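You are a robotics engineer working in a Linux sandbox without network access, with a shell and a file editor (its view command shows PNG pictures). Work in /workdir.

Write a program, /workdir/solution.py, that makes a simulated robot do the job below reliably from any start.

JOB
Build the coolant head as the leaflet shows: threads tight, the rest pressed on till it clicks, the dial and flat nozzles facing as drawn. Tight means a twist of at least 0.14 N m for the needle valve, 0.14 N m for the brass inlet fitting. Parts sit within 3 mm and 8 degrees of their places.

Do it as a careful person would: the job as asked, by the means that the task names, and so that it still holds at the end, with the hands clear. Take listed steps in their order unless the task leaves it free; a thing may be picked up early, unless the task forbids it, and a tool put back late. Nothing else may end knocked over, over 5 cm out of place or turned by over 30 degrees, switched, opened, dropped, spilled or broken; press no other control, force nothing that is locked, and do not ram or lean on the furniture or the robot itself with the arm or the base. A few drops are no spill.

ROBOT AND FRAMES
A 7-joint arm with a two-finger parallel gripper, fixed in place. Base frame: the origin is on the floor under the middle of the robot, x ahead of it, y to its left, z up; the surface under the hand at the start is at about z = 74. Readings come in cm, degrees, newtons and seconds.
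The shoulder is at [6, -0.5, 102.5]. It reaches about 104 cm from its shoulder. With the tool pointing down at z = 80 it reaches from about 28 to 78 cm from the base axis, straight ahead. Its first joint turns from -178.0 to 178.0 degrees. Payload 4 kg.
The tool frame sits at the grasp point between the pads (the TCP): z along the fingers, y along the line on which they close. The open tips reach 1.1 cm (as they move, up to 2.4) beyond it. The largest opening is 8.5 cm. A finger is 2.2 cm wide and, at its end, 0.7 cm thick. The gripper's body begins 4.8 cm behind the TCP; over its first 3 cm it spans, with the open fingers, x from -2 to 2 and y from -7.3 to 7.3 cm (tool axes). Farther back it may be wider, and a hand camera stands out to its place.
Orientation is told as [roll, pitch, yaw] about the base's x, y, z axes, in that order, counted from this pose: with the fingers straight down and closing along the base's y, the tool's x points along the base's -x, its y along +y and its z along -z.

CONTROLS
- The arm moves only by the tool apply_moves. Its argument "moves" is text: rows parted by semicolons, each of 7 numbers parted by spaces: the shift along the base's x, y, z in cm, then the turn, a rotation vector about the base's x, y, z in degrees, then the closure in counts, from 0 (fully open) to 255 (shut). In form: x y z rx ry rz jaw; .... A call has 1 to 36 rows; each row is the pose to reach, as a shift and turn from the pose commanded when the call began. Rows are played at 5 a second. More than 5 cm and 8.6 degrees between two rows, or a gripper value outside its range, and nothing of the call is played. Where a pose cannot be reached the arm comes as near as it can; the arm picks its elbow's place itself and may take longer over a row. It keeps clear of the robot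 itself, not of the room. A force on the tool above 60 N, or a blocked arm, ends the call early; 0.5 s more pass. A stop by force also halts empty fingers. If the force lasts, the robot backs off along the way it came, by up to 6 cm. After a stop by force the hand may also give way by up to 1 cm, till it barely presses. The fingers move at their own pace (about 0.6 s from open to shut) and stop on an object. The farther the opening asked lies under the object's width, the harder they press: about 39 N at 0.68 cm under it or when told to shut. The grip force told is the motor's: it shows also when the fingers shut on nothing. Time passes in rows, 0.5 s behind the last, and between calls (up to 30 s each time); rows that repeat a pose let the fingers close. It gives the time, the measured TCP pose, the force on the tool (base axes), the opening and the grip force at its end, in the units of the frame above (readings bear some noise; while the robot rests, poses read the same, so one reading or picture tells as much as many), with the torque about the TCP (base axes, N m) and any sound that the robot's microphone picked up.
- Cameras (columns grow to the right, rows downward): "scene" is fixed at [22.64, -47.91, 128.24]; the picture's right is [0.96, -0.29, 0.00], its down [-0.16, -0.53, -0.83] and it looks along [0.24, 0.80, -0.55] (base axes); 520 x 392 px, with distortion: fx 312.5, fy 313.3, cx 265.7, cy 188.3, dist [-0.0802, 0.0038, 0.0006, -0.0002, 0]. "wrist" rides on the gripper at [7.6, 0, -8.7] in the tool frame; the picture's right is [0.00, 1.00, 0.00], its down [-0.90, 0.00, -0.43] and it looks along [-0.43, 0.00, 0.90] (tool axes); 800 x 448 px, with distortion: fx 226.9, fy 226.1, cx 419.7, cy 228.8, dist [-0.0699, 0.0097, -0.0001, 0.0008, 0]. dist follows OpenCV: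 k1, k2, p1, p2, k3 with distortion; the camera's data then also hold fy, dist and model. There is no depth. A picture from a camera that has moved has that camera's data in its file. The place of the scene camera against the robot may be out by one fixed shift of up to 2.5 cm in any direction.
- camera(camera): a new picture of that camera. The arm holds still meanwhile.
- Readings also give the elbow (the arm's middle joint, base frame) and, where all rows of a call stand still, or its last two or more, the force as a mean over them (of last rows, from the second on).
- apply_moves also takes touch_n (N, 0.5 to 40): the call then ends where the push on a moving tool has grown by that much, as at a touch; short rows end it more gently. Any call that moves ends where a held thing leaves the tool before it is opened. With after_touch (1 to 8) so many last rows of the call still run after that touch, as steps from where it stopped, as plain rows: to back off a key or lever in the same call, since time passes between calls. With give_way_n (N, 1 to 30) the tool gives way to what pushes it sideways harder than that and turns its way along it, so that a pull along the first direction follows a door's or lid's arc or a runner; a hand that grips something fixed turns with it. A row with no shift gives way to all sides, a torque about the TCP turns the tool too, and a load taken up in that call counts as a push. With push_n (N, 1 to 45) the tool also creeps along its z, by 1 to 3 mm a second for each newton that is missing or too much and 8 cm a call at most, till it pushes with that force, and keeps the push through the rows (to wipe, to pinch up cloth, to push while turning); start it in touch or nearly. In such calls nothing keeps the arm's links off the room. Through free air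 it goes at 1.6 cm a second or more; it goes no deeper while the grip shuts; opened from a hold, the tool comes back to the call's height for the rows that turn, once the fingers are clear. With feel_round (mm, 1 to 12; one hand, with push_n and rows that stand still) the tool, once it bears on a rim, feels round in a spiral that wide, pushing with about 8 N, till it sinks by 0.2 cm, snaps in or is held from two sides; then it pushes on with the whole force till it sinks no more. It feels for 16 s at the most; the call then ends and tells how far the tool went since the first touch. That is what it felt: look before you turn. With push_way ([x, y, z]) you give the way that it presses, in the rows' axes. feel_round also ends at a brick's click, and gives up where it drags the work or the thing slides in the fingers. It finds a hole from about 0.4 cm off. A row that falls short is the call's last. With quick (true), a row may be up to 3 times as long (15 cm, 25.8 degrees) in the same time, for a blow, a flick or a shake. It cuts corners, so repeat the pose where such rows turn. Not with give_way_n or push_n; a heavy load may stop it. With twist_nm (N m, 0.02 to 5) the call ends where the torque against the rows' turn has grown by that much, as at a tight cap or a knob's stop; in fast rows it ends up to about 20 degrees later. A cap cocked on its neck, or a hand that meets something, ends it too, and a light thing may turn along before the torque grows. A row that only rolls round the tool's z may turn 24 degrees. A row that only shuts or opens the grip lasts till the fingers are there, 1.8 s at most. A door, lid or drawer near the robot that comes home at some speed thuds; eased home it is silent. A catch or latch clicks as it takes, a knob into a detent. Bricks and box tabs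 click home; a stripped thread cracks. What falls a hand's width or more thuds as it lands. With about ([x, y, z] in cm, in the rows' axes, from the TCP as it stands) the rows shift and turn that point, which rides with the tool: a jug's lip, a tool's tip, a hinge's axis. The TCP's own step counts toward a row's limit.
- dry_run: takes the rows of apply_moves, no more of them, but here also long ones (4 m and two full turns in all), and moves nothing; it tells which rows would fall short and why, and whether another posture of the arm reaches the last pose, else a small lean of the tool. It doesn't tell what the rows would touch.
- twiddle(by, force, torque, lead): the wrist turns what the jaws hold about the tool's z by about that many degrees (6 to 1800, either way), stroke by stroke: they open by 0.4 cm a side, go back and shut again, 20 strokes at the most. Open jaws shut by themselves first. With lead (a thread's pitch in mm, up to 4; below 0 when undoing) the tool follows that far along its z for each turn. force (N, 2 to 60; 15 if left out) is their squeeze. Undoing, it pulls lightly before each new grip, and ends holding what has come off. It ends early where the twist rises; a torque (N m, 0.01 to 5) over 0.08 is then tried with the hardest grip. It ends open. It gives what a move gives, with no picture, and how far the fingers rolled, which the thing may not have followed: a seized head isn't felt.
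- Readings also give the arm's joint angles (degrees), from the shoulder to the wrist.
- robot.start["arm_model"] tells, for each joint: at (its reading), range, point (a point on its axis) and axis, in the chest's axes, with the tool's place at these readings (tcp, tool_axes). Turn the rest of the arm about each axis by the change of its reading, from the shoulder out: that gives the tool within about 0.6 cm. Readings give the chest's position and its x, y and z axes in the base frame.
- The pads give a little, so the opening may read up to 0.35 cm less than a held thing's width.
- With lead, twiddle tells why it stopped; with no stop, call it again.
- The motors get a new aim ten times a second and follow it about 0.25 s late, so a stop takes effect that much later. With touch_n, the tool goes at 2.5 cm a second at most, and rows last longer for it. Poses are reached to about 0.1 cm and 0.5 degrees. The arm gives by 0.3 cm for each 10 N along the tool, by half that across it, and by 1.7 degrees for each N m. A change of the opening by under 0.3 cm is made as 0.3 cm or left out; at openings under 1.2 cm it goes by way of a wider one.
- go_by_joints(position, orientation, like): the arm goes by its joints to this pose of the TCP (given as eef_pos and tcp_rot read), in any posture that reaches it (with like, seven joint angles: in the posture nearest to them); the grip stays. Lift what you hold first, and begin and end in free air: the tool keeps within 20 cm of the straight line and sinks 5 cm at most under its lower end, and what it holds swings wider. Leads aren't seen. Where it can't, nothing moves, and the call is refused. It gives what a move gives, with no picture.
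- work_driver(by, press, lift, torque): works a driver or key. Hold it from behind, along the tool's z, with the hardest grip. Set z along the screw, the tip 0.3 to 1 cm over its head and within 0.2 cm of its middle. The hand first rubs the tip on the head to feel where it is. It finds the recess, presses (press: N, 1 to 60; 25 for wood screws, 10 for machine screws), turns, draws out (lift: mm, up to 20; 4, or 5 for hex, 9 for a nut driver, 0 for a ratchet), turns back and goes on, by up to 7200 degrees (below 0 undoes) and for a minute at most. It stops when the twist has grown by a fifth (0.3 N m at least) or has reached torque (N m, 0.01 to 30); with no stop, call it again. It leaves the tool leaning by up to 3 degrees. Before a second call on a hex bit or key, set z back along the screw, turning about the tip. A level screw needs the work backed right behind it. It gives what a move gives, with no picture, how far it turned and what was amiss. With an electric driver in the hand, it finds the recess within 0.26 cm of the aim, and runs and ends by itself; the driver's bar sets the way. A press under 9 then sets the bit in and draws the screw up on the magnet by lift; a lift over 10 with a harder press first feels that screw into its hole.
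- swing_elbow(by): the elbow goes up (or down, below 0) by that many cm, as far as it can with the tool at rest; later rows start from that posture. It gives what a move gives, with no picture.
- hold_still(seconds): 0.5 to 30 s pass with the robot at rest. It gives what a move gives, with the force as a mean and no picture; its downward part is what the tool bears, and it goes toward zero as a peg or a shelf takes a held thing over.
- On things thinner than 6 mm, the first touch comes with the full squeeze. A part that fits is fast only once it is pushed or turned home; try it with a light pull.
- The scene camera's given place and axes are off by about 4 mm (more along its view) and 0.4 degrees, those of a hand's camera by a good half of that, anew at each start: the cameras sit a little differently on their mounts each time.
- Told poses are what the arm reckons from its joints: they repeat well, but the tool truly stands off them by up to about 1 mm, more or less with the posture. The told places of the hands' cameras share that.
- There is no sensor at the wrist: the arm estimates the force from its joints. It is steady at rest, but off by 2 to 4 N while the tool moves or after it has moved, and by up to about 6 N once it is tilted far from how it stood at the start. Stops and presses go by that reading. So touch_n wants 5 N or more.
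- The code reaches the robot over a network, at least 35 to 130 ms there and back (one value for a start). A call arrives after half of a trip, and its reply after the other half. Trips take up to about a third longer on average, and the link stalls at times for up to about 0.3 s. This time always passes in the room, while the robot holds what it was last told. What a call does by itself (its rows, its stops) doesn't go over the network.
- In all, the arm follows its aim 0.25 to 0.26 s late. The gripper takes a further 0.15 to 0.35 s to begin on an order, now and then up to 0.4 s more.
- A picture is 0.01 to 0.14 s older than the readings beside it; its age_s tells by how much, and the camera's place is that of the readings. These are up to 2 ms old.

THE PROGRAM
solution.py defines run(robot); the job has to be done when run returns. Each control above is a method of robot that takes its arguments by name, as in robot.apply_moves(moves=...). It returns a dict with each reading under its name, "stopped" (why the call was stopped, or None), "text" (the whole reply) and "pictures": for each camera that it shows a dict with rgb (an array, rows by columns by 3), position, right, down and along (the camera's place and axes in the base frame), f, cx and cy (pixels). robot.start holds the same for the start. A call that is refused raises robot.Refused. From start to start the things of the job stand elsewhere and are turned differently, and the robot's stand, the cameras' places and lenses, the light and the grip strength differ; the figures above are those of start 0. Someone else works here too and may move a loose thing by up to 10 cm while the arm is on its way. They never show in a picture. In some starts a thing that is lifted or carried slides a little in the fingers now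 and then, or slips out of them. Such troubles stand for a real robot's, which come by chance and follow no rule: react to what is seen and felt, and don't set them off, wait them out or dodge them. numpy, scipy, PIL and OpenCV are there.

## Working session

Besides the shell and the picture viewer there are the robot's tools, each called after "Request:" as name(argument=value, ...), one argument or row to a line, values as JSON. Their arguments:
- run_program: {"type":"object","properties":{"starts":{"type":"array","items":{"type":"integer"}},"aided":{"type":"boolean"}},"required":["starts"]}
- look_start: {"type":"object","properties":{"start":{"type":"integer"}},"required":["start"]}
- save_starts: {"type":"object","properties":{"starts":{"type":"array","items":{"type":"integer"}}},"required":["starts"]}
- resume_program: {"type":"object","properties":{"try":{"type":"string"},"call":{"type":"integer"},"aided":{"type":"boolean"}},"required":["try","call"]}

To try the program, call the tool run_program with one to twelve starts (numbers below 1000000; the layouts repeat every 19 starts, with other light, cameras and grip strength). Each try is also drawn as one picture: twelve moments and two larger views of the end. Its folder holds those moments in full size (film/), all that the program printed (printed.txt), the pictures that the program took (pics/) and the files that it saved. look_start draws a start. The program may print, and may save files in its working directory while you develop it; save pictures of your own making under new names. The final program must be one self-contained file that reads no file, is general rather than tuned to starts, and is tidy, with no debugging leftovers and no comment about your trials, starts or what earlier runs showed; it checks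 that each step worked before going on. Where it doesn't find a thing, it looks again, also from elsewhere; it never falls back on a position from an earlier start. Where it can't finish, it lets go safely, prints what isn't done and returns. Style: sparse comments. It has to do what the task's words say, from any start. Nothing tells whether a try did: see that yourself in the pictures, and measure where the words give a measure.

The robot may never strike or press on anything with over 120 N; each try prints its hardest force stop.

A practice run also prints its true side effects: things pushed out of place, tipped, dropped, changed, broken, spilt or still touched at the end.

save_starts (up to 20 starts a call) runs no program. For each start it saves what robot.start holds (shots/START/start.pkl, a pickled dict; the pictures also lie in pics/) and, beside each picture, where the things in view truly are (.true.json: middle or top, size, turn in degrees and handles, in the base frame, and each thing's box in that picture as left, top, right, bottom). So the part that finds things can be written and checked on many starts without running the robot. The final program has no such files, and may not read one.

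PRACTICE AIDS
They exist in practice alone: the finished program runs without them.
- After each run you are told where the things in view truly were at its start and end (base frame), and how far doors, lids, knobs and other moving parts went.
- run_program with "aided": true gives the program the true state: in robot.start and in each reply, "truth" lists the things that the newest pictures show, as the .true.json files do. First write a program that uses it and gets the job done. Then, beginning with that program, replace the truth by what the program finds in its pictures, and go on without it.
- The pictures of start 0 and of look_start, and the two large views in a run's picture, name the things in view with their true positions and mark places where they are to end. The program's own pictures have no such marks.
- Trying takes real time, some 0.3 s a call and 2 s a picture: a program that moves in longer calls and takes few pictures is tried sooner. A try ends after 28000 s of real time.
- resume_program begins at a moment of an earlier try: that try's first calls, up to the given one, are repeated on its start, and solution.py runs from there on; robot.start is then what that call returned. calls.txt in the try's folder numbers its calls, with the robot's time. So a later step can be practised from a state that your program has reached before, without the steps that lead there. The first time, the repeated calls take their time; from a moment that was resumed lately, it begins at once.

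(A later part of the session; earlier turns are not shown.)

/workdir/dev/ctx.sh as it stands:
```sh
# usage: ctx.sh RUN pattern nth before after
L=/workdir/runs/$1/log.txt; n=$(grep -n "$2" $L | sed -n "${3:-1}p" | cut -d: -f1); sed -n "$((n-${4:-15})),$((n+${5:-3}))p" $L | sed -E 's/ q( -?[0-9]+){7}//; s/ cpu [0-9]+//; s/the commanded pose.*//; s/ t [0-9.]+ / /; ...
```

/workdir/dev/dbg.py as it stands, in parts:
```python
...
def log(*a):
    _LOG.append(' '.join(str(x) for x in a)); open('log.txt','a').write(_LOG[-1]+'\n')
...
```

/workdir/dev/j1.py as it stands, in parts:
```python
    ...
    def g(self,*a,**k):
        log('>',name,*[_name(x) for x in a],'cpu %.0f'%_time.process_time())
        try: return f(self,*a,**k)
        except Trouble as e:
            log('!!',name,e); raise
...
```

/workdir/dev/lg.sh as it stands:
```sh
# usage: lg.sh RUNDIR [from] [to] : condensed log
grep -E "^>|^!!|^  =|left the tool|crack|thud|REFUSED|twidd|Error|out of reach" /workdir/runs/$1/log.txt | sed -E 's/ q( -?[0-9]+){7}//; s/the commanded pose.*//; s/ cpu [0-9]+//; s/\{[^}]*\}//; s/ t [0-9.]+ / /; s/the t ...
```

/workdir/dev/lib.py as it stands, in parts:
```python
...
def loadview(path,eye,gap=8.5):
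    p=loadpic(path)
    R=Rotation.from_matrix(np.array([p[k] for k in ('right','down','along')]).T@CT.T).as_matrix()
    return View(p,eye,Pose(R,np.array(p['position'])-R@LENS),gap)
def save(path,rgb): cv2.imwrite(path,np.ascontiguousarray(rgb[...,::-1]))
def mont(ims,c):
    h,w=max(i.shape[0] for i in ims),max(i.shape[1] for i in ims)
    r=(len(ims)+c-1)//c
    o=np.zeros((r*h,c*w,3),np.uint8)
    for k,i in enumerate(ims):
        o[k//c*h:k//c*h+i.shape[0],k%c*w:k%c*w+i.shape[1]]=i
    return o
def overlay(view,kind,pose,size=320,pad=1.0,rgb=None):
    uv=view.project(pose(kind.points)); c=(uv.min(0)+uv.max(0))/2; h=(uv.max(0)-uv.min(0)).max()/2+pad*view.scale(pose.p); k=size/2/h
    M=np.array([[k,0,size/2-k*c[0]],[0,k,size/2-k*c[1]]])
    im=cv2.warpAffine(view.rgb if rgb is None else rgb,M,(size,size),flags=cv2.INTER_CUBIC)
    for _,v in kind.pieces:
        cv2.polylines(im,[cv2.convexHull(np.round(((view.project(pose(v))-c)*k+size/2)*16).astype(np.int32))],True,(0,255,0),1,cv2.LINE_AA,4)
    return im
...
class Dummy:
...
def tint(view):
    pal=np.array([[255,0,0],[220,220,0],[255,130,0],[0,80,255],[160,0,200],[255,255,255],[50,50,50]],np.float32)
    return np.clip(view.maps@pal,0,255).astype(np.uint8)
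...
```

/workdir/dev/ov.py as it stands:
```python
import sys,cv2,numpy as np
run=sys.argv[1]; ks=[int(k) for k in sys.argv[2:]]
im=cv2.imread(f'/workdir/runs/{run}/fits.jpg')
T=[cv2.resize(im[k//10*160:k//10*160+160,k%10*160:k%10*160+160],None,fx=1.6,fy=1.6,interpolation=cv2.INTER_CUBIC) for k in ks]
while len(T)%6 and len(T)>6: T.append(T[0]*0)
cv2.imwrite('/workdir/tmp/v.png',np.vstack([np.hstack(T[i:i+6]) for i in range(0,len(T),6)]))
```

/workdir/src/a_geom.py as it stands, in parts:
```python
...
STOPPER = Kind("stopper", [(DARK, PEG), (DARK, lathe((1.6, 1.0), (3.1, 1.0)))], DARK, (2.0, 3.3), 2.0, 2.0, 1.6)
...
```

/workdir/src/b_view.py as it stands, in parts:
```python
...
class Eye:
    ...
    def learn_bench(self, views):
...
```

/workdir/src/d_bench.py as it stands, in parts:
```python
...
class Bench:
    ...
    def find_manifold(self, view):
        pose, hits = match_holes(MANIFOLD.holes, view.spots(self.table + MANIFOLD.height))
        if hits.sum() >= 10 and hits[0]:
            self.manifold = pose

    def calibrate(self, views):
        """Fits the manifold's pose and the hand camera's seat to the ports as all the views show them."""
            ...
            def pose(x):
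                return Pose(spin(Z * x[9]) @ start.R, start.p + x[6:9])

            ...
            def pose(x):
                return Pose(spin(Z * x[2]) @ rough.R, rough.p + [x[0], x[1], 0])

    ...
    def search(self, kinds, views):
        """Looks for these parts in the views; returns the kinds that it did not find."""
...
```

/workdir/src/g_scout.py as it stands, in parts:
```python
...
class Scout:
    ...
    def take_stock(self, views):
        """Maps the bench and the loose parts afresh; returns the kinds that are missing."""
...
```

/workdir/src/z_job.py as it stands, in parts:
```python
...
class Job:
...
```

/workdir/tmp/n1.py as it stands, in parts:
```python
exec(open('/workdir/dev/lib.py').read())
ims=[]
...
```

View /workdir/runs/024_start44/film.png

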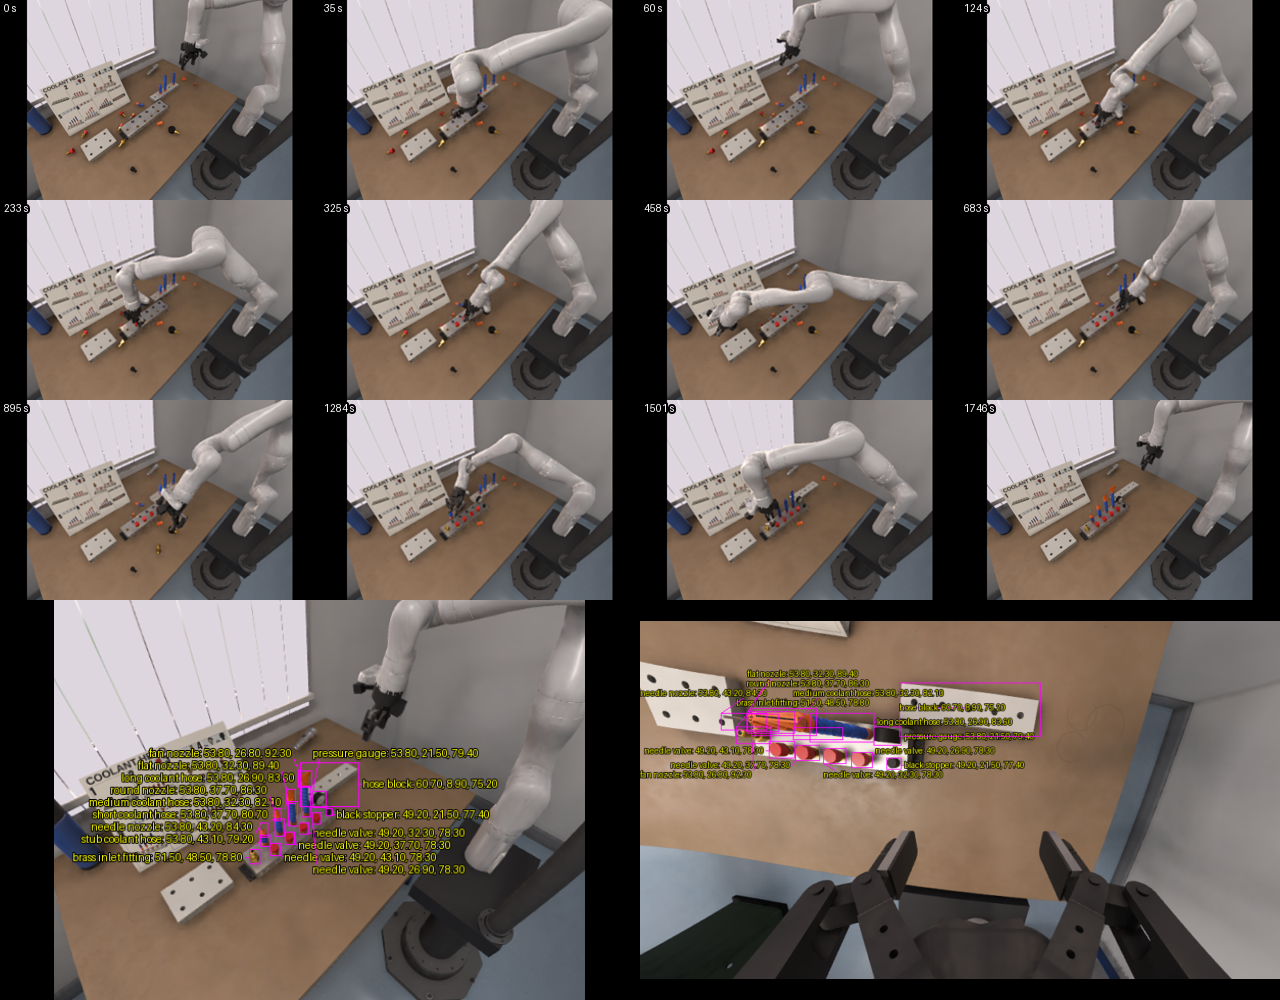

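```bash
cd /workdir && sh dev/lg.sh 024_start46 1 70 150; sh dev/ctx.sh 024_start46 "stock" 1 0 16
```

```text
> survey
> take_stock 
 = stock 14 missing [] table 73.93 
> take valve G(r1.1 c0.9 t28 w2.6 o3.7 sq1)
 = leans 0.967 0.946
 = refit 0 valve like 0.97 sight 1.00 moved [-0.03 -0. 0. ] turn 0.3 
 = inhand 1 valve like 0.89 -> 0.94 lat 0.16 ax -0.08 turn 0.1
 = push 10 feel lat -0.04 rad -0.23 dz -0.62 held Fz 0.2 sunk 0.56
 = letgo end [-0.2 0.15 -0.56]
> fasten valve
 = refit 2 valve like 0.96 sight 0.43 moved [0.1 0.13 0. ] turn 0.6 
 #76 twidd p 49.26 23.09 81.76 gap 3.84 roll: 143.0 strokes: 3 stopped: TIGHT
> take valve G(r1.0 c1.0 t31 w2.6 o5.0 sq1)
 = leans 0.967 0.946
 = refit 3 valve like 0.97 sight 1.00 moved [0.05 0. 0. ] turn 0.2 
 = inhand 4 valve like 0.81 -> 0.83 lat 0.44 ax 0.06 turn 7.7
 = inhand 5 valve like 0.83 -> 0.82 lat 0.18 ax 0.01 turn 3.8
 = push 10 feel lat 0.76 rad 0.31 dz -1.48 Fz 4.6 sunk 1.54
 = letgo end [-0.42 0.46 -1.54]
> fasten valve
 = refit 6 valve like 0.65 sight 0.62 moved [-0.02 0.56 0. ] turn 1.6 
!! fasten the valve is not where it was
> find_again valve 
> take valve G(r0.9 c0.4 t40 w3.0 o5.4 sq0)
 = leans 0.974 0.931
 = refit 7 valve like 0.97 sight 1.00 moved [-0. 0.03 0. ] turn 0.2 
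> lay_down
> take valve G(r0.0 c0.0 t0 w2.6 o5.0 sq0)
 = leans 0.953 0.942
 = refit 8 valve like 0.95 sight 1.00 moved [ 0.25 0.29 -0. ] turn 3.5 
> lay_down
> take valve G(r0.0 c0.0 t0 w2.6 o5.0 sq0)
 = leans 0.950 0.936
 = refit 9 valve like 0.95 sight 1.00 moved [0.03 0.02 0. ] turn 0.2 
> lay_down
> take valve G(r0.0 c0.0 t0 w2.6 o5.0 sq0)
 = leans 0.952 0.940
 = refit 10 valve like 0.95 sight 1.00 moved [0.29 0.18 0. ] turn 3.0 
> lay_down
> take valve G(r0.0 c0.0 t0 w2.6 o5.0 sq0)
 = leans 0.952 0.939
 = refit 11 valve like 0.95 sight 1.00 moved [-0. 0.01 0. ] turn 0.8 
> lay_down
> take valve G(r0.0 c0.0 t0 w2.6 o5.0 sq0)
 = leans 0.953 0.939
 = refit 12 valve like 0.95 sight 1.00 moved [0.12 0.07 0. ] turn 1.8 
> lay_down
> take valve G(r0.0 c0.0 t0 w2.6 o5.0 sq0)
 = leans 0.948 0.933
 = refit 13 valve like 0.95 sight 1.00 moved [0.1 0.08 0. ] turn 0.5 
> lay_down
> take valve G(r0.0 c0.0 t0 w2.6 o5.0 sq0)
 = leans 0.952 0.937
 = refit 14 valve like 0.95 sight 1.00 moved [0.1 0.08 0. ] turn 0.4 
> lay_down
> take valve G(r0.0 c0.0 t0 w2.6 o5.0 sq0)
 = leans 0.947 0.932
 = refit 15 valve like 0.95 sight 1.00 moved [0.1 0.09 0. ] turn 0.4 
> lay_down
> take valve G(r0.0 c0.0 t0 w2.6 o5.0 sq0)
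 = leans 0.952 0.937
 = refit 16 valve like 0.95 sight 1.00 moved [0.09 0.03 0. ] turn 0.3 
> lay_down
> take valve G(r0.0 c0.0 t0 w2.6 o5.0 sq0)
 = leans 0.951 0.937
 = refit 17 valve like 0.95 sight 1.00 moved [0.1 0.09 0. ] turn 0.2 
> lay_down
> take valve G(r0.0 c0.0 t0 w2.6 o5.0 sq0)
 = leans 0.950 0.936
 = refit 18 valve like 0.95 sight 1.00 moved [0.09 0.04 0. ] turn 0.9 
> take_stock 
 = stock 14 missing [] table 73.93 
 short hose [61.45 -7.59 79.58] 
 long hose [ 60.17 -12.22 82.48] 
 medium hose [ 57.61 -21.47 81.03] 
 stub hose [63.12 13.3 74.93] 
 needle valve [45.67 34.26 75.08] 
 needle valve [43.9 28.41 75.08] 
 needle valve [46.12 24.23 75.08] propped 
 needle valve [70.43 44.16 75.08] 
 pressure gauge [66.88 23.06 75.03] 
 inlet fitting [66.38 35.87 75.23] 
 stopper [58.95 23. 75.48] 
 round nozzle [ 51.59 -29.89 74.82] 
 needle nozzle [ 80.13 -13.15 74.67] 
 flat nozzle [ 48. -14.77 74.75] 
 fan nozzle [67.42 7.37 74.75] 
```

```bash
cd /workdir && python3 dev/ov.py 024_start46 3 4 5 6 7 8; sh dev/ctx.sh 024_start46 "letgo" 2 30 2; grep -c REFUSED runs/024_start4*/log.txt
```

```text
 #80 go_by dq 0 p 48.52 26.11 84.93 F 0.5 0.2 -0.7 gap 7.52
 #81 go_by dq 2 p 47.78 28.8 84.29 F -1.0 0.6 -0.3 gap 7.52
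 #82 go_by dq 2 p 47.2 30.99 84.11 F -0.8 0.2 -2.6 gap 7.52
 #83 go_by dq 2 p 46.92 32.55 84.68 F -1.1 -0.8 -0.4 gap 7.52
 #84 go_by dq 0 p 47.19 33.55 85.72 F -1.3 -0.1 -2.1 gap 7.52
 #85 apply 3r [0.03 0.02 -4 0.01 0.01 -0.01 30] p 47.19 33.51 81.79 F -0.7 0.4 0.3 gap 7.52
 #86 camera
 = leans 0.967 0.946
 = refit 3 needle valve like 0.97 sight 1.00 mid [45.73 34.26 75.08] moved [0.05 0. 0. ] turn 0.2 
 #87 apply 3r [0 0 0 0 0 0 106] p 47.19 33.51 81.81 F -0.6 0.5 -0.2 gap 5.04
 #88 apply 1r [0.06 0 0 -0 -0 0.23 106] p 47.3 33.6 81.77 F -0.4 1.6 -1.3 gap 5.04
 #89 apply 9r [0 0 -4.5 -0 0 0 106] {'touch_n': 8} p 47.28 33.57 77.25 F 0.2 -0.4 -1.4 gap 5.04
 #90 apply 3r [0 0 0 0 0 0 255] p 47.31 33.57 77.29 F -0.2 0.7 -1.8 gap 2.6
 #91 apply 4r [0 0 4.5 0 0 0 255] p 47.31 33.51 81.75 F -1.5 0.2 -1.6 gap 2.56
> insert 
 #92 go_by dq 1 p 46.34 31.48 83.47 F 0.7 1.2 -2.4 gap 2.56
 #93 go_by dq 1 p 47.05 28.54 85.39 F -0.4 2.5 -3.0 gap 2.56
 #94 go_by dq 0 p 48.65 23.52 86.47 F 0.3 0.5 -2.6 gap 2.56
 #95 go_by dq 1 p 48.89 16.02 86.15 F 2.3 2.8 -4.0 gap 2.56
 #96 apply 1r [0.07 0.01 -1.97 0.05 -0.03 0.01 255] p 49.0 15.98 84.17 F 0.7 2.0 -2.1 gap 2.56
 #97 camera
 = inhand 4 needle valve like 0.81 -> 0.83 lat 0.44 ax 0.06 turn 7.7
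 #98 apply 2r [-0.13 0.03 0.01 -1.87 -7.46 -0 255] p 48.85 16.0 84.28 F 2.0 3.6 -2.7 gap 2.56
 #99 camera
 = inhand 5 needle valve like 0.83 -> 0.82 lat 0.18 ax 0.01 turn 3.8
 #100 apply 4r [-0.1 0.03 -1.9 -0.93 -3.7 0.02 255] {'touch_n': 8} p 48.78 16.05 82.33 F 1.4 3.5 -1.6 gap 2.56
 #101 apply 1r [-0.01 0.02 -0.2 0 0 0 255] p 48.77 16.05 82.14 F 0.6 3.4 -2.4 gap 2.56
 #102 apply 8r [0 0 -1.6 0 0 0 255] {'touch_n': 6} p 48.8 16.06 81.65 F 2.4 1.4 -3.4 gap 2.56 TOUCH 6
 #103 apply 12r [0 0 0 0 0 0 255] {'push_n': 10, ', 'feel_round': 5} p 48.4 16.46 80.17 F 1.0 1.6 4.4 gap 2.56 the tool went since the first touch: [-0.39, 0.39, -1.43]
 = push 10 feel lat 0.76 rad 0.31 dz -1.48 Fz 4.6 sunk 1.54
 = letgo end [-0.42 0.46 -1.54]
 #104 apply 3r [0 0 0 0 0 0 134] p 48.38 16.46 80.19 F 1.5 3.5 -1.9 gap 4.05
 #105 apply 4r [0 0 4.5 0 0 0 134] p 48.34 16.57 84.36 F 0.9 2.9 -3.0 gap 4.05
runs/024_start44/log.txt:0
runs/024_start45/log.txt:3
runs/024_start46/log.txt:0
```

View /workdir/tmp/v.png

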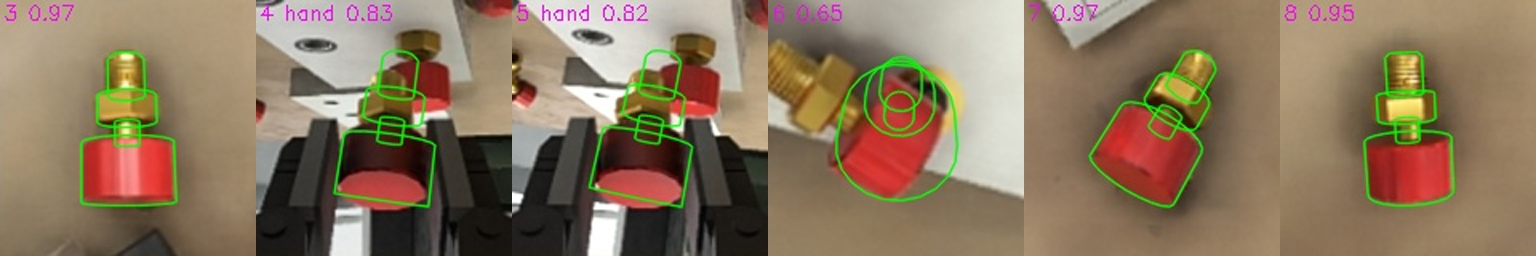

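```bash
cd /workdir && sh dev/lg.sh 024_start45 | grep -v "leans\|twidd" | sed -n '22,200p' | cut -c1-110
```

```text
> take valve G(r0.0 c0.8 t45 w2.6 o5.0 sq1)
 = refit 8 valve like 0.97 sight 1.00 moved [-0.17 0.13 -0. ] turn 0.6 
 = inhand 9 valve like 0.84 -> 0.92 lat 0.18 ax 0.26 turn 1.4
 = push 10 feel lat 0.02 rad -0.13 dz -0.72 held Fz 1.7 sunk 0.63
 = letgo end [-0.08 -0.04 -0.63]
> fasten valve
 = refit 10 valve like 0.93 sight 0.65 moved [0.15 0. 0. ] turn 5.8 
> take valve G(r2.9 c0.1 t20 w4.3 o6.7 sq0)
 = refit 11 valve like 0.97 sight 1.00 moved [-0.05 -0.03 0. ] turn 1.1 propped
 = refit 12 valve like 0.95 sight 0.93 moved [ 0.02 -0.22 0. ] turn 0.9 propped
 = refit 13 valve like 0.97 sight 1.00 moved [-0.02 0.21 0. ] turn 0.9 propped
> lay_down
> take valve G(r0.0 c0.9 t45 w2.6 o5.0 sq1)
 = refit 14 valve like 0.98 sight 1.00 moved [0.21 0.28 0. ] turn 19.3 
 = inhand 15 valve like 0.86 -> 0.91 lat 0.12 ax 0.21 turn 0.3
 = push 10 feel lat -0.03 rad -0.01 dz -0.64 held Fz 0.6 sunk 0.86
 = letgo end [-0.04 -0.03 -0.86]
> fasten valve
 = refit 16 valve like 0.96 sight 0.68 moved [-0.06 -0.06 0. ] turn 7.4 
> take inlet fitting G(r0.5 c0.1 t20 w2.6 o5.0 sq0)
 = refit 17 inlet fitting like 0.98 sight 0.89 moved [ 0.08 -0.03 0. ] turn 0.4 propped
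> lay_down
> take inlet fitting G(r0.0 c1.1 t51 w1.4 o3.8 sq1)
 = refit 18 inlet fitting like 0.84 sight 1.00 moved [ 0.09 0.08 -0. ] turn 0.1 
!! take the inlet fitting is not where it was
> find_again inlet fitting 
> take inlet fitting G(r0.0 c1.2 t38 w1.4 o3.8 sq1)
 = refit 19 inlet fitting like 0.94 sight 1.00 moved [ 0.03 -0.02 0. ] turn 0.2 
 = inhand 20 inlet fitting like 0.92 -> 0.94 lat 0.09 ax 0.02 turn 0.2
 = letgo end [ 0.02 -0.08 -0.77]
> fasten inlet fitting
 = refit 21 inlet fitting like 0.93 sight 0.55 moved [ 0.02 -0.08 0. ] turn 4.1 
> take stopper G(r0.0 c1.3 t45 w2.0 o4.4 sq0)
 = refit 22 stopper like 0.89 sight 0.99 moved [-0.29 -0.08 0. ] turn 0.1 
> lay_down
 #338 go_by_joints REFUSED [59.02 52.22 83.75] [ 36. 51. -6. 81. -39. 15. 55.]
> take stopper G(r0.0 c1.3 t51 w2.0 o4.4 sq1)
 = refit 23 stopper like 0.77 sight 0.99 moved [-0.45 0.49 0. ] turn 180.0 
!! take the stopper is not where it was
> find_again stopper 
> take stopper G(r0.0 c1.3 t45 w2.0 o4.4 sq0)
 = refit 24 stopper like 0.98 sight 0.99 moved [ 0.06 -0.07 0. ] turn 0.0 
> lay_down
> take stopper G(r0.0 c1.3 t51 w2.0 o4.4 sq1)
 = refit 25 stopper like 0.77 sight 0.99 moved [-0.6 0.33 0. ] turn 179.9 
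!! take the stopper is not where it was
> find_again stopper 
> take stopper G(r0.0 c1.3 t45 w2.0 o4.4 sq0)
 = refit 26 stopper like 0.85 sight 0.99 moved [0. 0.1 0. ] turn 0.5 
!! take the fingers missed the stopper
> take stopper G(r0.0 c1.3 t45 w2.0 o4.4 sq0)
 = refit 27 stopper like 0.87 sight 0.99 moved [-0.34 0.32 0. ] turn 0.5 
> lay_down
 #428 go_by_joints REFUSED [65. 42.63 88.29] [ 15. 49. -14. 84. -60. 24. -4.]
> take stopper G(r0.0 c1.3 t51 w2.0 o4.4 sq1)
 = refit 28 stopper like 0.81 sight 0.99 moved [ 0.51 -1.28 0. ] turn 180.0 
!! take the stopper is not where it was
> find_again stopper 
> take stopper G(r0.0 c1.5 t28 w2.0 o4.4 sq1)
 = refit 29 stopper like 0.92 sight 0.99 moved [0.06 0.04 0. ] turn 1.0 
 = inhand 30 stopper like 0.95 -> 0.96 lat 0.09 ax 0.03 turn 0.8
 = letgo end [ 0.03 0.03 -1.06]
> fasten stopper
 = refit 31 stopper like 0.88 sight 0.22 moved [ 0.4 -0.03 0. ] turn 0.5 
 = push 30 lat 0.07 rad -0.04 dz -0.25 CLICK Fz 30.8 
> take pressure gauge G(r0.5 c0.1 t20 w1.5 o3.9 sq0)
 = bright 1.0 0.29
 = refit 32 pressure gauge like 0.96 sight 1.00 moved [ 0.3 -0.05 0. ] turn 1.2 propped
> lay_down
> take pressure gauge G(r0.0 c1.5 t64 w4.2 o6.6 sq1)
 = bright -1.0 0.22
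 = refit 33 pressure gauge like 0.95 sight 1.00 moved [-1.02 0.06 0. ] turn 7.0 
 = inhand 34 pressure gauge like 0.93 -> 0.96 lat -0.08 ax 0.29 turn 1.3
 = push 10 feel lat 0.12 rad 0.12 dz -1.33 Fz 3.6 sunk 1.23
 = letgo end [-0.1 -0.02 -1.23]
 = bright 1 1.05
 = bright -1 0.12
> fasten pressure gauge
 = refit 35 pressure gauge like 0.91 sight 0.69 moved [ 0.1 -0.09 0. ] turn 8.1 
 = push 30 lat -0.02 rad 0.03 dz -0.14 CLICK Fz 31.6 
> take stub hose G(r0.0 c0.0 t0 w6.8 o8.5 sq0)
 = refit 36 stub hose like 0.98 sight 1.00 moved [0.06 0.02 0. ] turn 0.4 
> lay_down
> take stub hose G(r0.0 c1.3 t51 w2.0 o4.4 sq1)
 = refit 37 stub hose like 0.97 sight 1.00 moved [ 0.34 -0.51 -0.01] turn 1.3 
 = inhand 38 stub hose like 0.93 -> 0.96 lat -0.10 ax 0.16 turn 1.5
 = push 10 feel lat -0.00 rad -0.04 dz -1.21 held Fz 0.5 sunk 1.49
 = letgo end [-0.05 -0.02 -1.49]
> fasten stub hose
 = refit 39 stub hose like 0.92 sight 0.99 moved [ 0.07 -0.06 0. ] turn 1.6 
 = push 30 lat 0.06 rad -0.00 dz -0.16 CLICK Fz 29.6 
> take short hose G(r0.0 c0.1 t15 w2.0 o4.4 sq1)
 = refit 40 short hose like 0.96 sight 0.99 moved [-0.03 -0.37 0. ] turn 0.4 
 = inhand 41 short hose like 0.89 -> 0.93 lat -0.06 ax -0.36 turn 0.0
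 = push 10 feel lat -0.07 rad 0.43 dz -1.47 held Fz 1.6 sunk 1.90
 = push 30 lat 0.11 rad -0.16 dz -0.21 CLICK Fz 29.7 sunk 2.10
 = letgo end [ 0.06 -0.18 -2.1 ]
> take medium hose G(r0.0 c0.1 t0 w2.0 o4.4 sq1)
 = refit 42 medium hose like 0.97 sight 1.00 moved [ 0.06 -0.39 0. ] turn 0.2 
 = inhand 43 medium hose like 0.94 -> 0.97 lat -0.07 ax -0.08 turn 0.2
 = push 30 lat 0.06 rad -0.14 dz -0.14 CLICK Fz 30.7 sunk 1.74
 = letgo end [ 0.29 0.01 -1.74]
> take long hose G(r0.0 c0.1 t0 w2.0 o4.4 sq1)
 = refit 44 long hose like 0.98 sight 1.00 moved [-0.03 -0.41 0. ] turn 0.7 
 = inhand 45 long hose like 0.92 -> 0.98 lat 0.24 ax -0.04 turn 0.4
 = push 30 lat 0.09 rad 0.21 dz -0.11 CLICK Fz 30.1 sunk 1.70
 = letgo end [ 0.39 0.05 -1.7 ]
> take needle nozzle G(r0.9 c0.0 t0 w2.1 o3.7 sq0)
 = refit 46 needle nozzle like 0.98 sight 0.87 moved [-0.07 0.21 0. ] turn 3.0 
> lay_down
> take needle nozzle G(r0.0 c1.5 t51 w2.1 o4.5 sq1)
 = refit 47 needle nozzle like 0.98 sight 0.86 moved [0.09 0.1 0. ] turn 1.0 
 #720 go_by_joints REFUSED [62.1 24.85 95.38] [ 31. 26. 2. 110. 84. 9. 43.]
 = inhand 48 needle nozzle like 0.81 -> 0.84 lat 0.16 ax 0.07 turn 1.9
 = push 20 lat 0.03 rad 0.01 dz -0.64 CLICK Fz 19.4 sunk 0.99
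 = letgo end [ 0.14 -0.04 -0.99]
> take round nozzle G(r0.3 c0.0 t0 w2.1 o4.5 sq0)
 = refit 49 round nozzle like 0.99 sight 0.99 moved [0.01 0.05 0. ] turn 0.2 
!! take there is no clear way for the hand
> take round nozzle G(r0.3 c0.0 t0 w2.1 o4.5 sq0)
 = refit 50 round nozzle like 0.98 sight 0.99 moved [ 0.03 -0.1 0. ] turn 0.5 
> lay_down
> take round nozzle G(r0.0 c1.6 t57 w2.1 o4.5 sq1)
 = refit 51 round nozzle like 0.98 sight 0.99 moved [0.03 0.39 0. ] turn 3.6 
 = inhand 52 round nozzle like 0.90 -> 0.93 lat 0.13 ax -0.12 turn 0.9
 = push 20 lat -0.03 rad -0.01 dz -0.69 CLICK Fz 19.2 sunk 0.79
 = letgo end [ 0.12 -0.07 -0.79]
> take flat nozzle G(r0.1 c0.0 t0 w2.1 o4.5 sq0)
 = refit 53 flat nozzle like 1.00 sight 1.00 moved [-0.04 -0.04 0. ] turn 0.2 
> lay_down
> take flat nozzle G(r0.0 c2.1 t61 w2.1 o4.5 sq1)
 = refit 54 flat nozzle like 0.98 sight 1.00 moved [-0.15 0.17 0. ] turn 0.0 
 = inhand 55 flat nozzle like 0.90 -> 0.96 lat 0.27 ax -0.09 turn 1.0
 = push 20 lat 0.02 rad 0.03 dz -0.63 CLICK Fz 19.5 sunk 0.79
 = letgo end [ 0.08 0.1 -0.79]
> take fan nozzle G(r0.2 c0.0 t0 w4.0 o6.4 sq0)
 = refit 56 fan nozzle like 0.99 sight 1.00 moved [ 0.01 -0.12 0. ] turn 0.2 
> lay_down
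> take fan nozzle G(r0.0 c2.5 t61 w2.1 o4.5 sq1)
 = refit 57 fan nozzle like 0.98 sight 1.00 moved [-0.05 0.14 0. ] turn 0.1 
 = inhand 58 fan nozzle like 0.84 -> 0.87 lat 0.23 ax 0.08 turn 0.0
 = push 20 lat -0.00 rad -0.02 dz -0.73 CLICK Fz 18.8 sunk 0.95
 = letgo end [ 0.2 0.05 -0.95]
```

```bash
cd /workdir && python3 dev/ov.py 024_start45 18 22 23 24 25 26 27 28 29 31 55 58; grep -A1 "stopper \[" runs/024_start4*/log.txt | grep stopper; sh dev/ctx.sh 024_start45 "no clear way" 1 8 3
```

```text
runs/024_start44/log.txt:      stopper [32.48 58.69 74.97]  
runs/024_start45/log.txt:      stopper [73.98 21.08 75.47]  
runs/024_start46/log.txt:      stopper [58.95 23.   75.48]  
> take round nozzle G(r0.3 c0.0 t0 w2.1 o4.5 sq0)
 #733 apply 11r [-0.05 -0.01 17.93 0.23 1.28 0.12 156] p 57.13 18.54 104.27 F 1.7 -1.8 -0.4 gap 3.31
 #734 apply 3r [0 0 0 0 0 0 30] p 57.14 18.54 104.26 F 2.1 -1.6 -0.2 gap 7.47
 #735 go_by dq 0 p 61.22 -1.23 96.07 F 2.6 0.5 0.7 gap 7.47
 #736 go_by dq 0 p 58.94 -18.65 87.95 F 1.5 0.7 -0.4 gap 7.47
 #737 go_by dq 1 p 53.76 -34.18 81.15 F 1.7 -0.6 -1.1 gap 7.47
 #738 camera
 = refit 49 round nozzle like 0.99 sight 0.99 mid [ 53.86 -34.72 74.81] moved [0.01 0.05 0. ] turn 0.2 
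!! take there is no clear way for the hand
> back_off
> take round nozzle G(r0.3 c0.0 t0 w2.1 o4.5 sq0)
 #739 go_by dq 0 p 53.74 -34.02 81.03 F 0.0 -0.6 -0.3 gap 7.47
```

View /workdir/tmp/v.png

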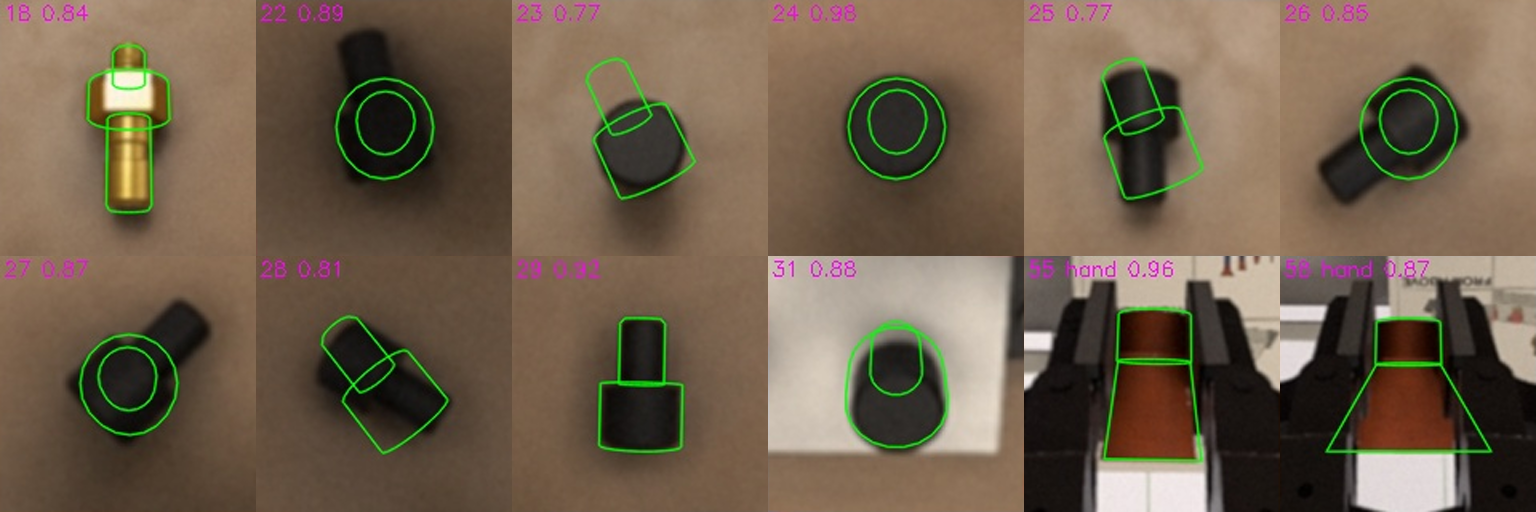

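```bash
cd /workdir && cat tmp/d1.py; cat >> dev/lib.py <<'E'
def replay_survey(d,n=None):
    s=int(d.split('start')[-1]); d='/workdir/runs/'+d; job=Job(Dummy(s)); b=job.bench
    n=n or int(re.search(r'stock (\d+)',open(d+'/log.txt').read())[1])
    F=sorted(glob.glob(d+'/pics/*_wrist.png'),key=lambda f:int(f.split('/')[-1].split('_')[0]))[1:]
    views=[loadview(f[:-4],job.arm.eye) for f in F[:n]]
    for v in views:
        if not b.manifold: b.find_manifold(v)
    b.calibrate(views); job.arm.eye.learn_bench(views)
    return job,views,F
E
cat > tmp/s1.py <<'E'
exec(open('/workdir/dev/lib.py').read())
ims=[]
for d in sys.argv[1:]:
    job,views,F=replay_survey(d); b=job.bench
    rest=b.rest; got=[]
    def r(kind,patches,start):
        m=rest(kind,patches,start)
        if kind is STOPPER: got.append((m,patches)); print(d,m.pose(kind.middle),'axis',m.pose.R[:,2],'like %.2f gain %.1f sight %.2f'%(m.likeness,m.gain,m.sight))
        return m
    b.rest=r
    job.scout.take_stock(views)
    m,P=max(got,key=lambda g:g[0].gain)
    for p in P:
        ims.append(overlay(p.view,STOPPER,m.pose,200,2)); ims.append(overlay(p.view,STOPPER,m.pose,200,2,tint(p.view)))
save('/workdir/tmp/v.png',mont(ims,6))
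E
python3 tmp/s1.py 024_start45 024_start46 024_start44
```

```text
exec(open('dev/lib.py').read())
for n in map(int,sys.argv[1:]):
    job=Job(Dummy(n)); b=job.bench; V=survey_views(n,job); t=time.time()
    for v in V:
        if not b.manifold: b.find_manifold(v)
    b.calibrate(V); job.arm.eye.learn_bench(V); t1=time.time()
    b.parts=b.find_blocks(V); t2=time.time()
    b.map_surroundings(V,6.5); t3=time.time()
    want=list(KIT)
    for p in b.parts:
        if p.kind in want: want.remove(p.kind)
    miss=b.search(want,V); t4=time.time()
    b.map_surroundings(V,1.5)
    T=truth(n); out=[]; errs=[]
    for p in b.parts:
        c=[t for t in T if tname(p.kind) in t['name']]
        if not c: out.append(f'{p.kind.name} no truth {p.middle}'); continue
        t=min(c,key=lambda t:apart(t['centre'],p.middle)); e=p.middle-t['centre']; errs.append(e)
        if np.linalg.norm(e)>.6 or p.propped: out.append(f'{p.kind.name} {e} {"propped" if p.propped else ""}')
    print(n,'fix',len(b.fixtures),'miss',[k.name for k in miss],'rms',np.sqrt(np.median(np.square(errs),0)),out,'t',round(t2-t1),round(t3-t2),round(t4-t3),flush=True)
    pickle.dump(dict(floor=b.floor.astype(np.float16),usable=b.usable,table=b.table,man=(b.manifold.R,b.manifold.p),fix=[([MANIFOLD,VALVE_BLOCK,HOSE_BLOCK].index(f),p.R,p.p) for f,p in b.fixtures],
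        eye=(job.arm.eye.shift,job.arm.eye.turn,job.arm.eye.bench),parts=[(KIT.index(p.kind),p.pose.R,p.pose.p,p.propped) for p in b.parts]),open(f'tmp/b{n}.pkl','wb'))
024_start45 [73.98 21.08 75.47] axis [ 0. -0. -1.] like 0.83 gain 39.4 sight 1.00
024_start45 [74.35 21.17 74.92] axis [-0.99 -0.15  0.  ] like 0.79 gain 27.7 sight 1.00
024_start45 [73.58 21.04 74.92] axis [0.98 0.2  0.  ] like 0.73 gain 16.3 sight 1.00
024_start45 [53.86 73.66 75.47] axis [0. 0. 1.] like 0.79 gain 282.3 sight 1.00
024_start45 [54.14 74.67 74.92] axis [0.71 0.7  0.  ] like 0.77 gain 270.7 sight 1.00
024_start45 [53.76 74.26 75.47] axis [ 0.  0. -1.] like 0.78 gain 269.6 sight 1.00
024_start45 [47.54 73.48 75.47] axis [0. 0. 1.] like 0.80 gain 348.7 sight 1.00
024_start45 [47.48 74.19 75.47] axis [ 0.  0. -1.] like 0.79 gain 331.2 sight 1.00
024_start45 [48.03 74.82 74.92] axis [0.77 0.64 0.  ] like 0.80 gain 342.1 sight 1.00
024_start45 [69.6  73.3  75.47] axis [0. 0. 1.] like 0.81 gain 346.1 sight 1.00
024_start45 [69.21 74.04 75.47] axis [ 0.  0. -1.] like 0.79 gain 324.5 sight 1.00
024_start45 [69.78 74.35 74.92] axis [0.9  0.44 0.  ] like 0.80 gain 330.9 sight 1.00
024_start46 [58.95 23.01 75.48] axis [ 0.  0. -1.] like 0.87 gain 73.1 sight 1.00
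024_start46 [59.16 23.41 74.93] axis [-0.45 -0.89  0.  ] like 0.87 gain 70.5 sight 1.00
024_start46 [58.65 22.65 75.48] axis [ 0. -0.  1.] like 0.83 gain 60.9 sight 1.00
024_start46 [17.68 17.45 74.93] axis [-0.4  -0.92  0.  ] like 0.73 gain 127.0 sight 1.00
024_start46 [17.36 18.07 74.93] axis [0.39 0.92 0.  ] like 0.73 gain 119.8 sight 1.00
024_start46 [17.75 17.65 75.48] axis [ 0. -0.  1.] like 0.73 gain 110.9 sight 1.00
024_start46 [17.1  10.78 75.48] axis [ 0. -0.  1.] like 0.72 gain 178.8 sight 1.00
024_start46 [17.   10.71 74.93] axis [-0.3  -0.96  0.  ] like 0.71 gain 176.8 sight 1.00
024_start46 [16.79 10.09 74.93] axis [0.23 0.97 0.  ] like 0.71 gain 175.0 sight 1.00
024_start46 [16.78 -6.99 75.48] axis [ 0. -0.  1.] like 0.70 gain 154.1 sight 1.00
024_start46 [16.99 -7.37 74.93] axis [-0.6  0.8  0. ] like 0.70 gain 153.4 sight 1.00
024_start46 [16.94 -6.29 74.93] axis [-0.4  -0.92  0.  ] like 0.69 gain 152.6 sight 1.00
024_start44 [32.46 58.68 74.97] axis [0.97 0.24 0.  ] like 0.82 gain 32.5 sight 1.00
024_start44 [32.9  58.73 75.52] axis [ 0. -0. -1.] like 0.77 gain 28.1 sight 0.99
024_start44 [33.1  58.88 74.97] axis [-0.81 -0.58  0.  ] like 0.75 gain 21.5 sight 1.00
024_start44 [16.56 -4.68 75.52] axis [ 0. -0.  1.] like 0.65 gain 116.1 sight 0.99
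024_start44 [16.66 -4.81 74.97] axis [-0.25  0.97  0.  ] like 0.63 gain 114.1 sight 0.99
024_start44 [16.44 -5.38 74.97] axis [-0.35 -0.94  0.  ] like 0.63 gain 112.4 sight 0.99
024_start44 [64.47 98.05 74.97] axis [-0.8  0.6  0. ] like 0.81 gain 193.1 sight 1.00
024_start44 [63.83 97.81 75.52] axis [0. 0. 1.] like 0.79 gain 183.3 sight 1.00
024_start44 [63.92 97.87 74.97] axis [0.94 0.35 0.  ] like 0.80 gain 184.9 sight 1.00
024_start44 [58.98 99.34 74.97] axis [-0.79  0.61  0.  ] like 0.78 gain 224.1 sight 1.00
024_start44 [58.51 98.01 75.52] axis [0. 0. 1.] like 0.80 gain 224.4 sight 1.00
024_start44 [58.36 98.57 74.97] axis [0.91 0.42 0.  ] like 0.78 gain 223.0 sight 1.00
```

View /workdir/tmp/v.png

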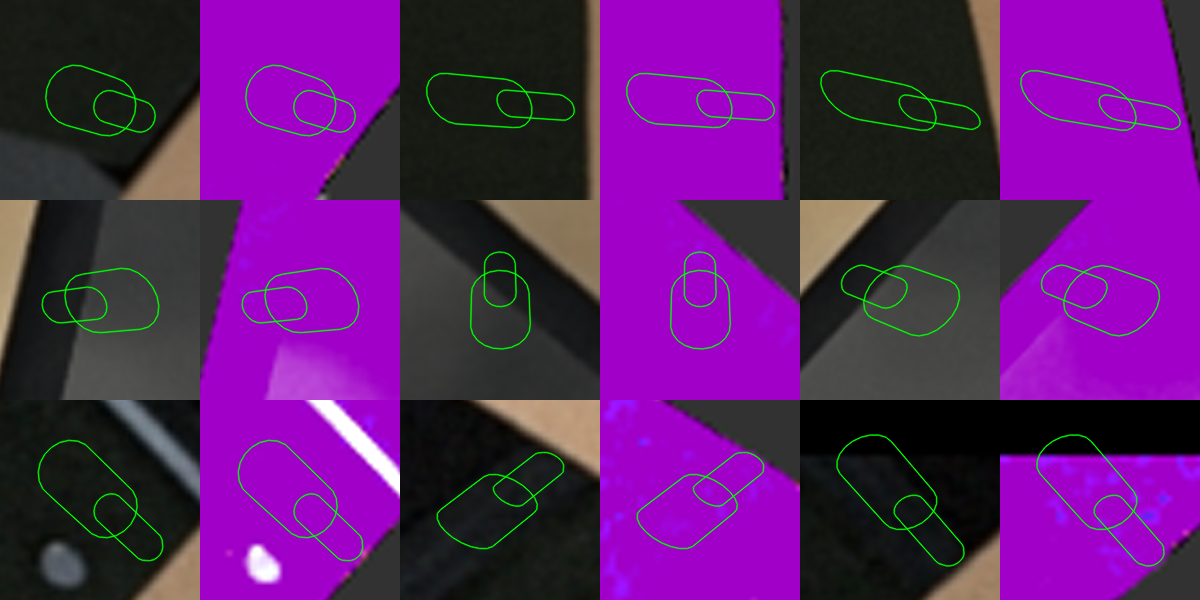

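```bash
cd /workdir && sed -i 's/    m,P=max(got,key=lambda g:g\[0\].gain)/    m,P=got[1] if d[-2:]!="44" else got[0]; ims2.append(topmap(b,.3))/; s/^ims=\[\]/ims=[];ims2=[]/; s/; print(d,m.pose.*$//' tmp/s1.py && sed -i "s#^save(.*#a=mont(ims,6); c=mont(ims2,3); save('/workdir/tmp/v.png',np.vstack([a,np.pad(c,((0,0),(0,a.shape[1]-c.shape[1]),(0,0)))]))#" tmp/s1.py && python3 tmp/s1.py 024_start45 024_start46 024_start44
```

```text
(no output)
```

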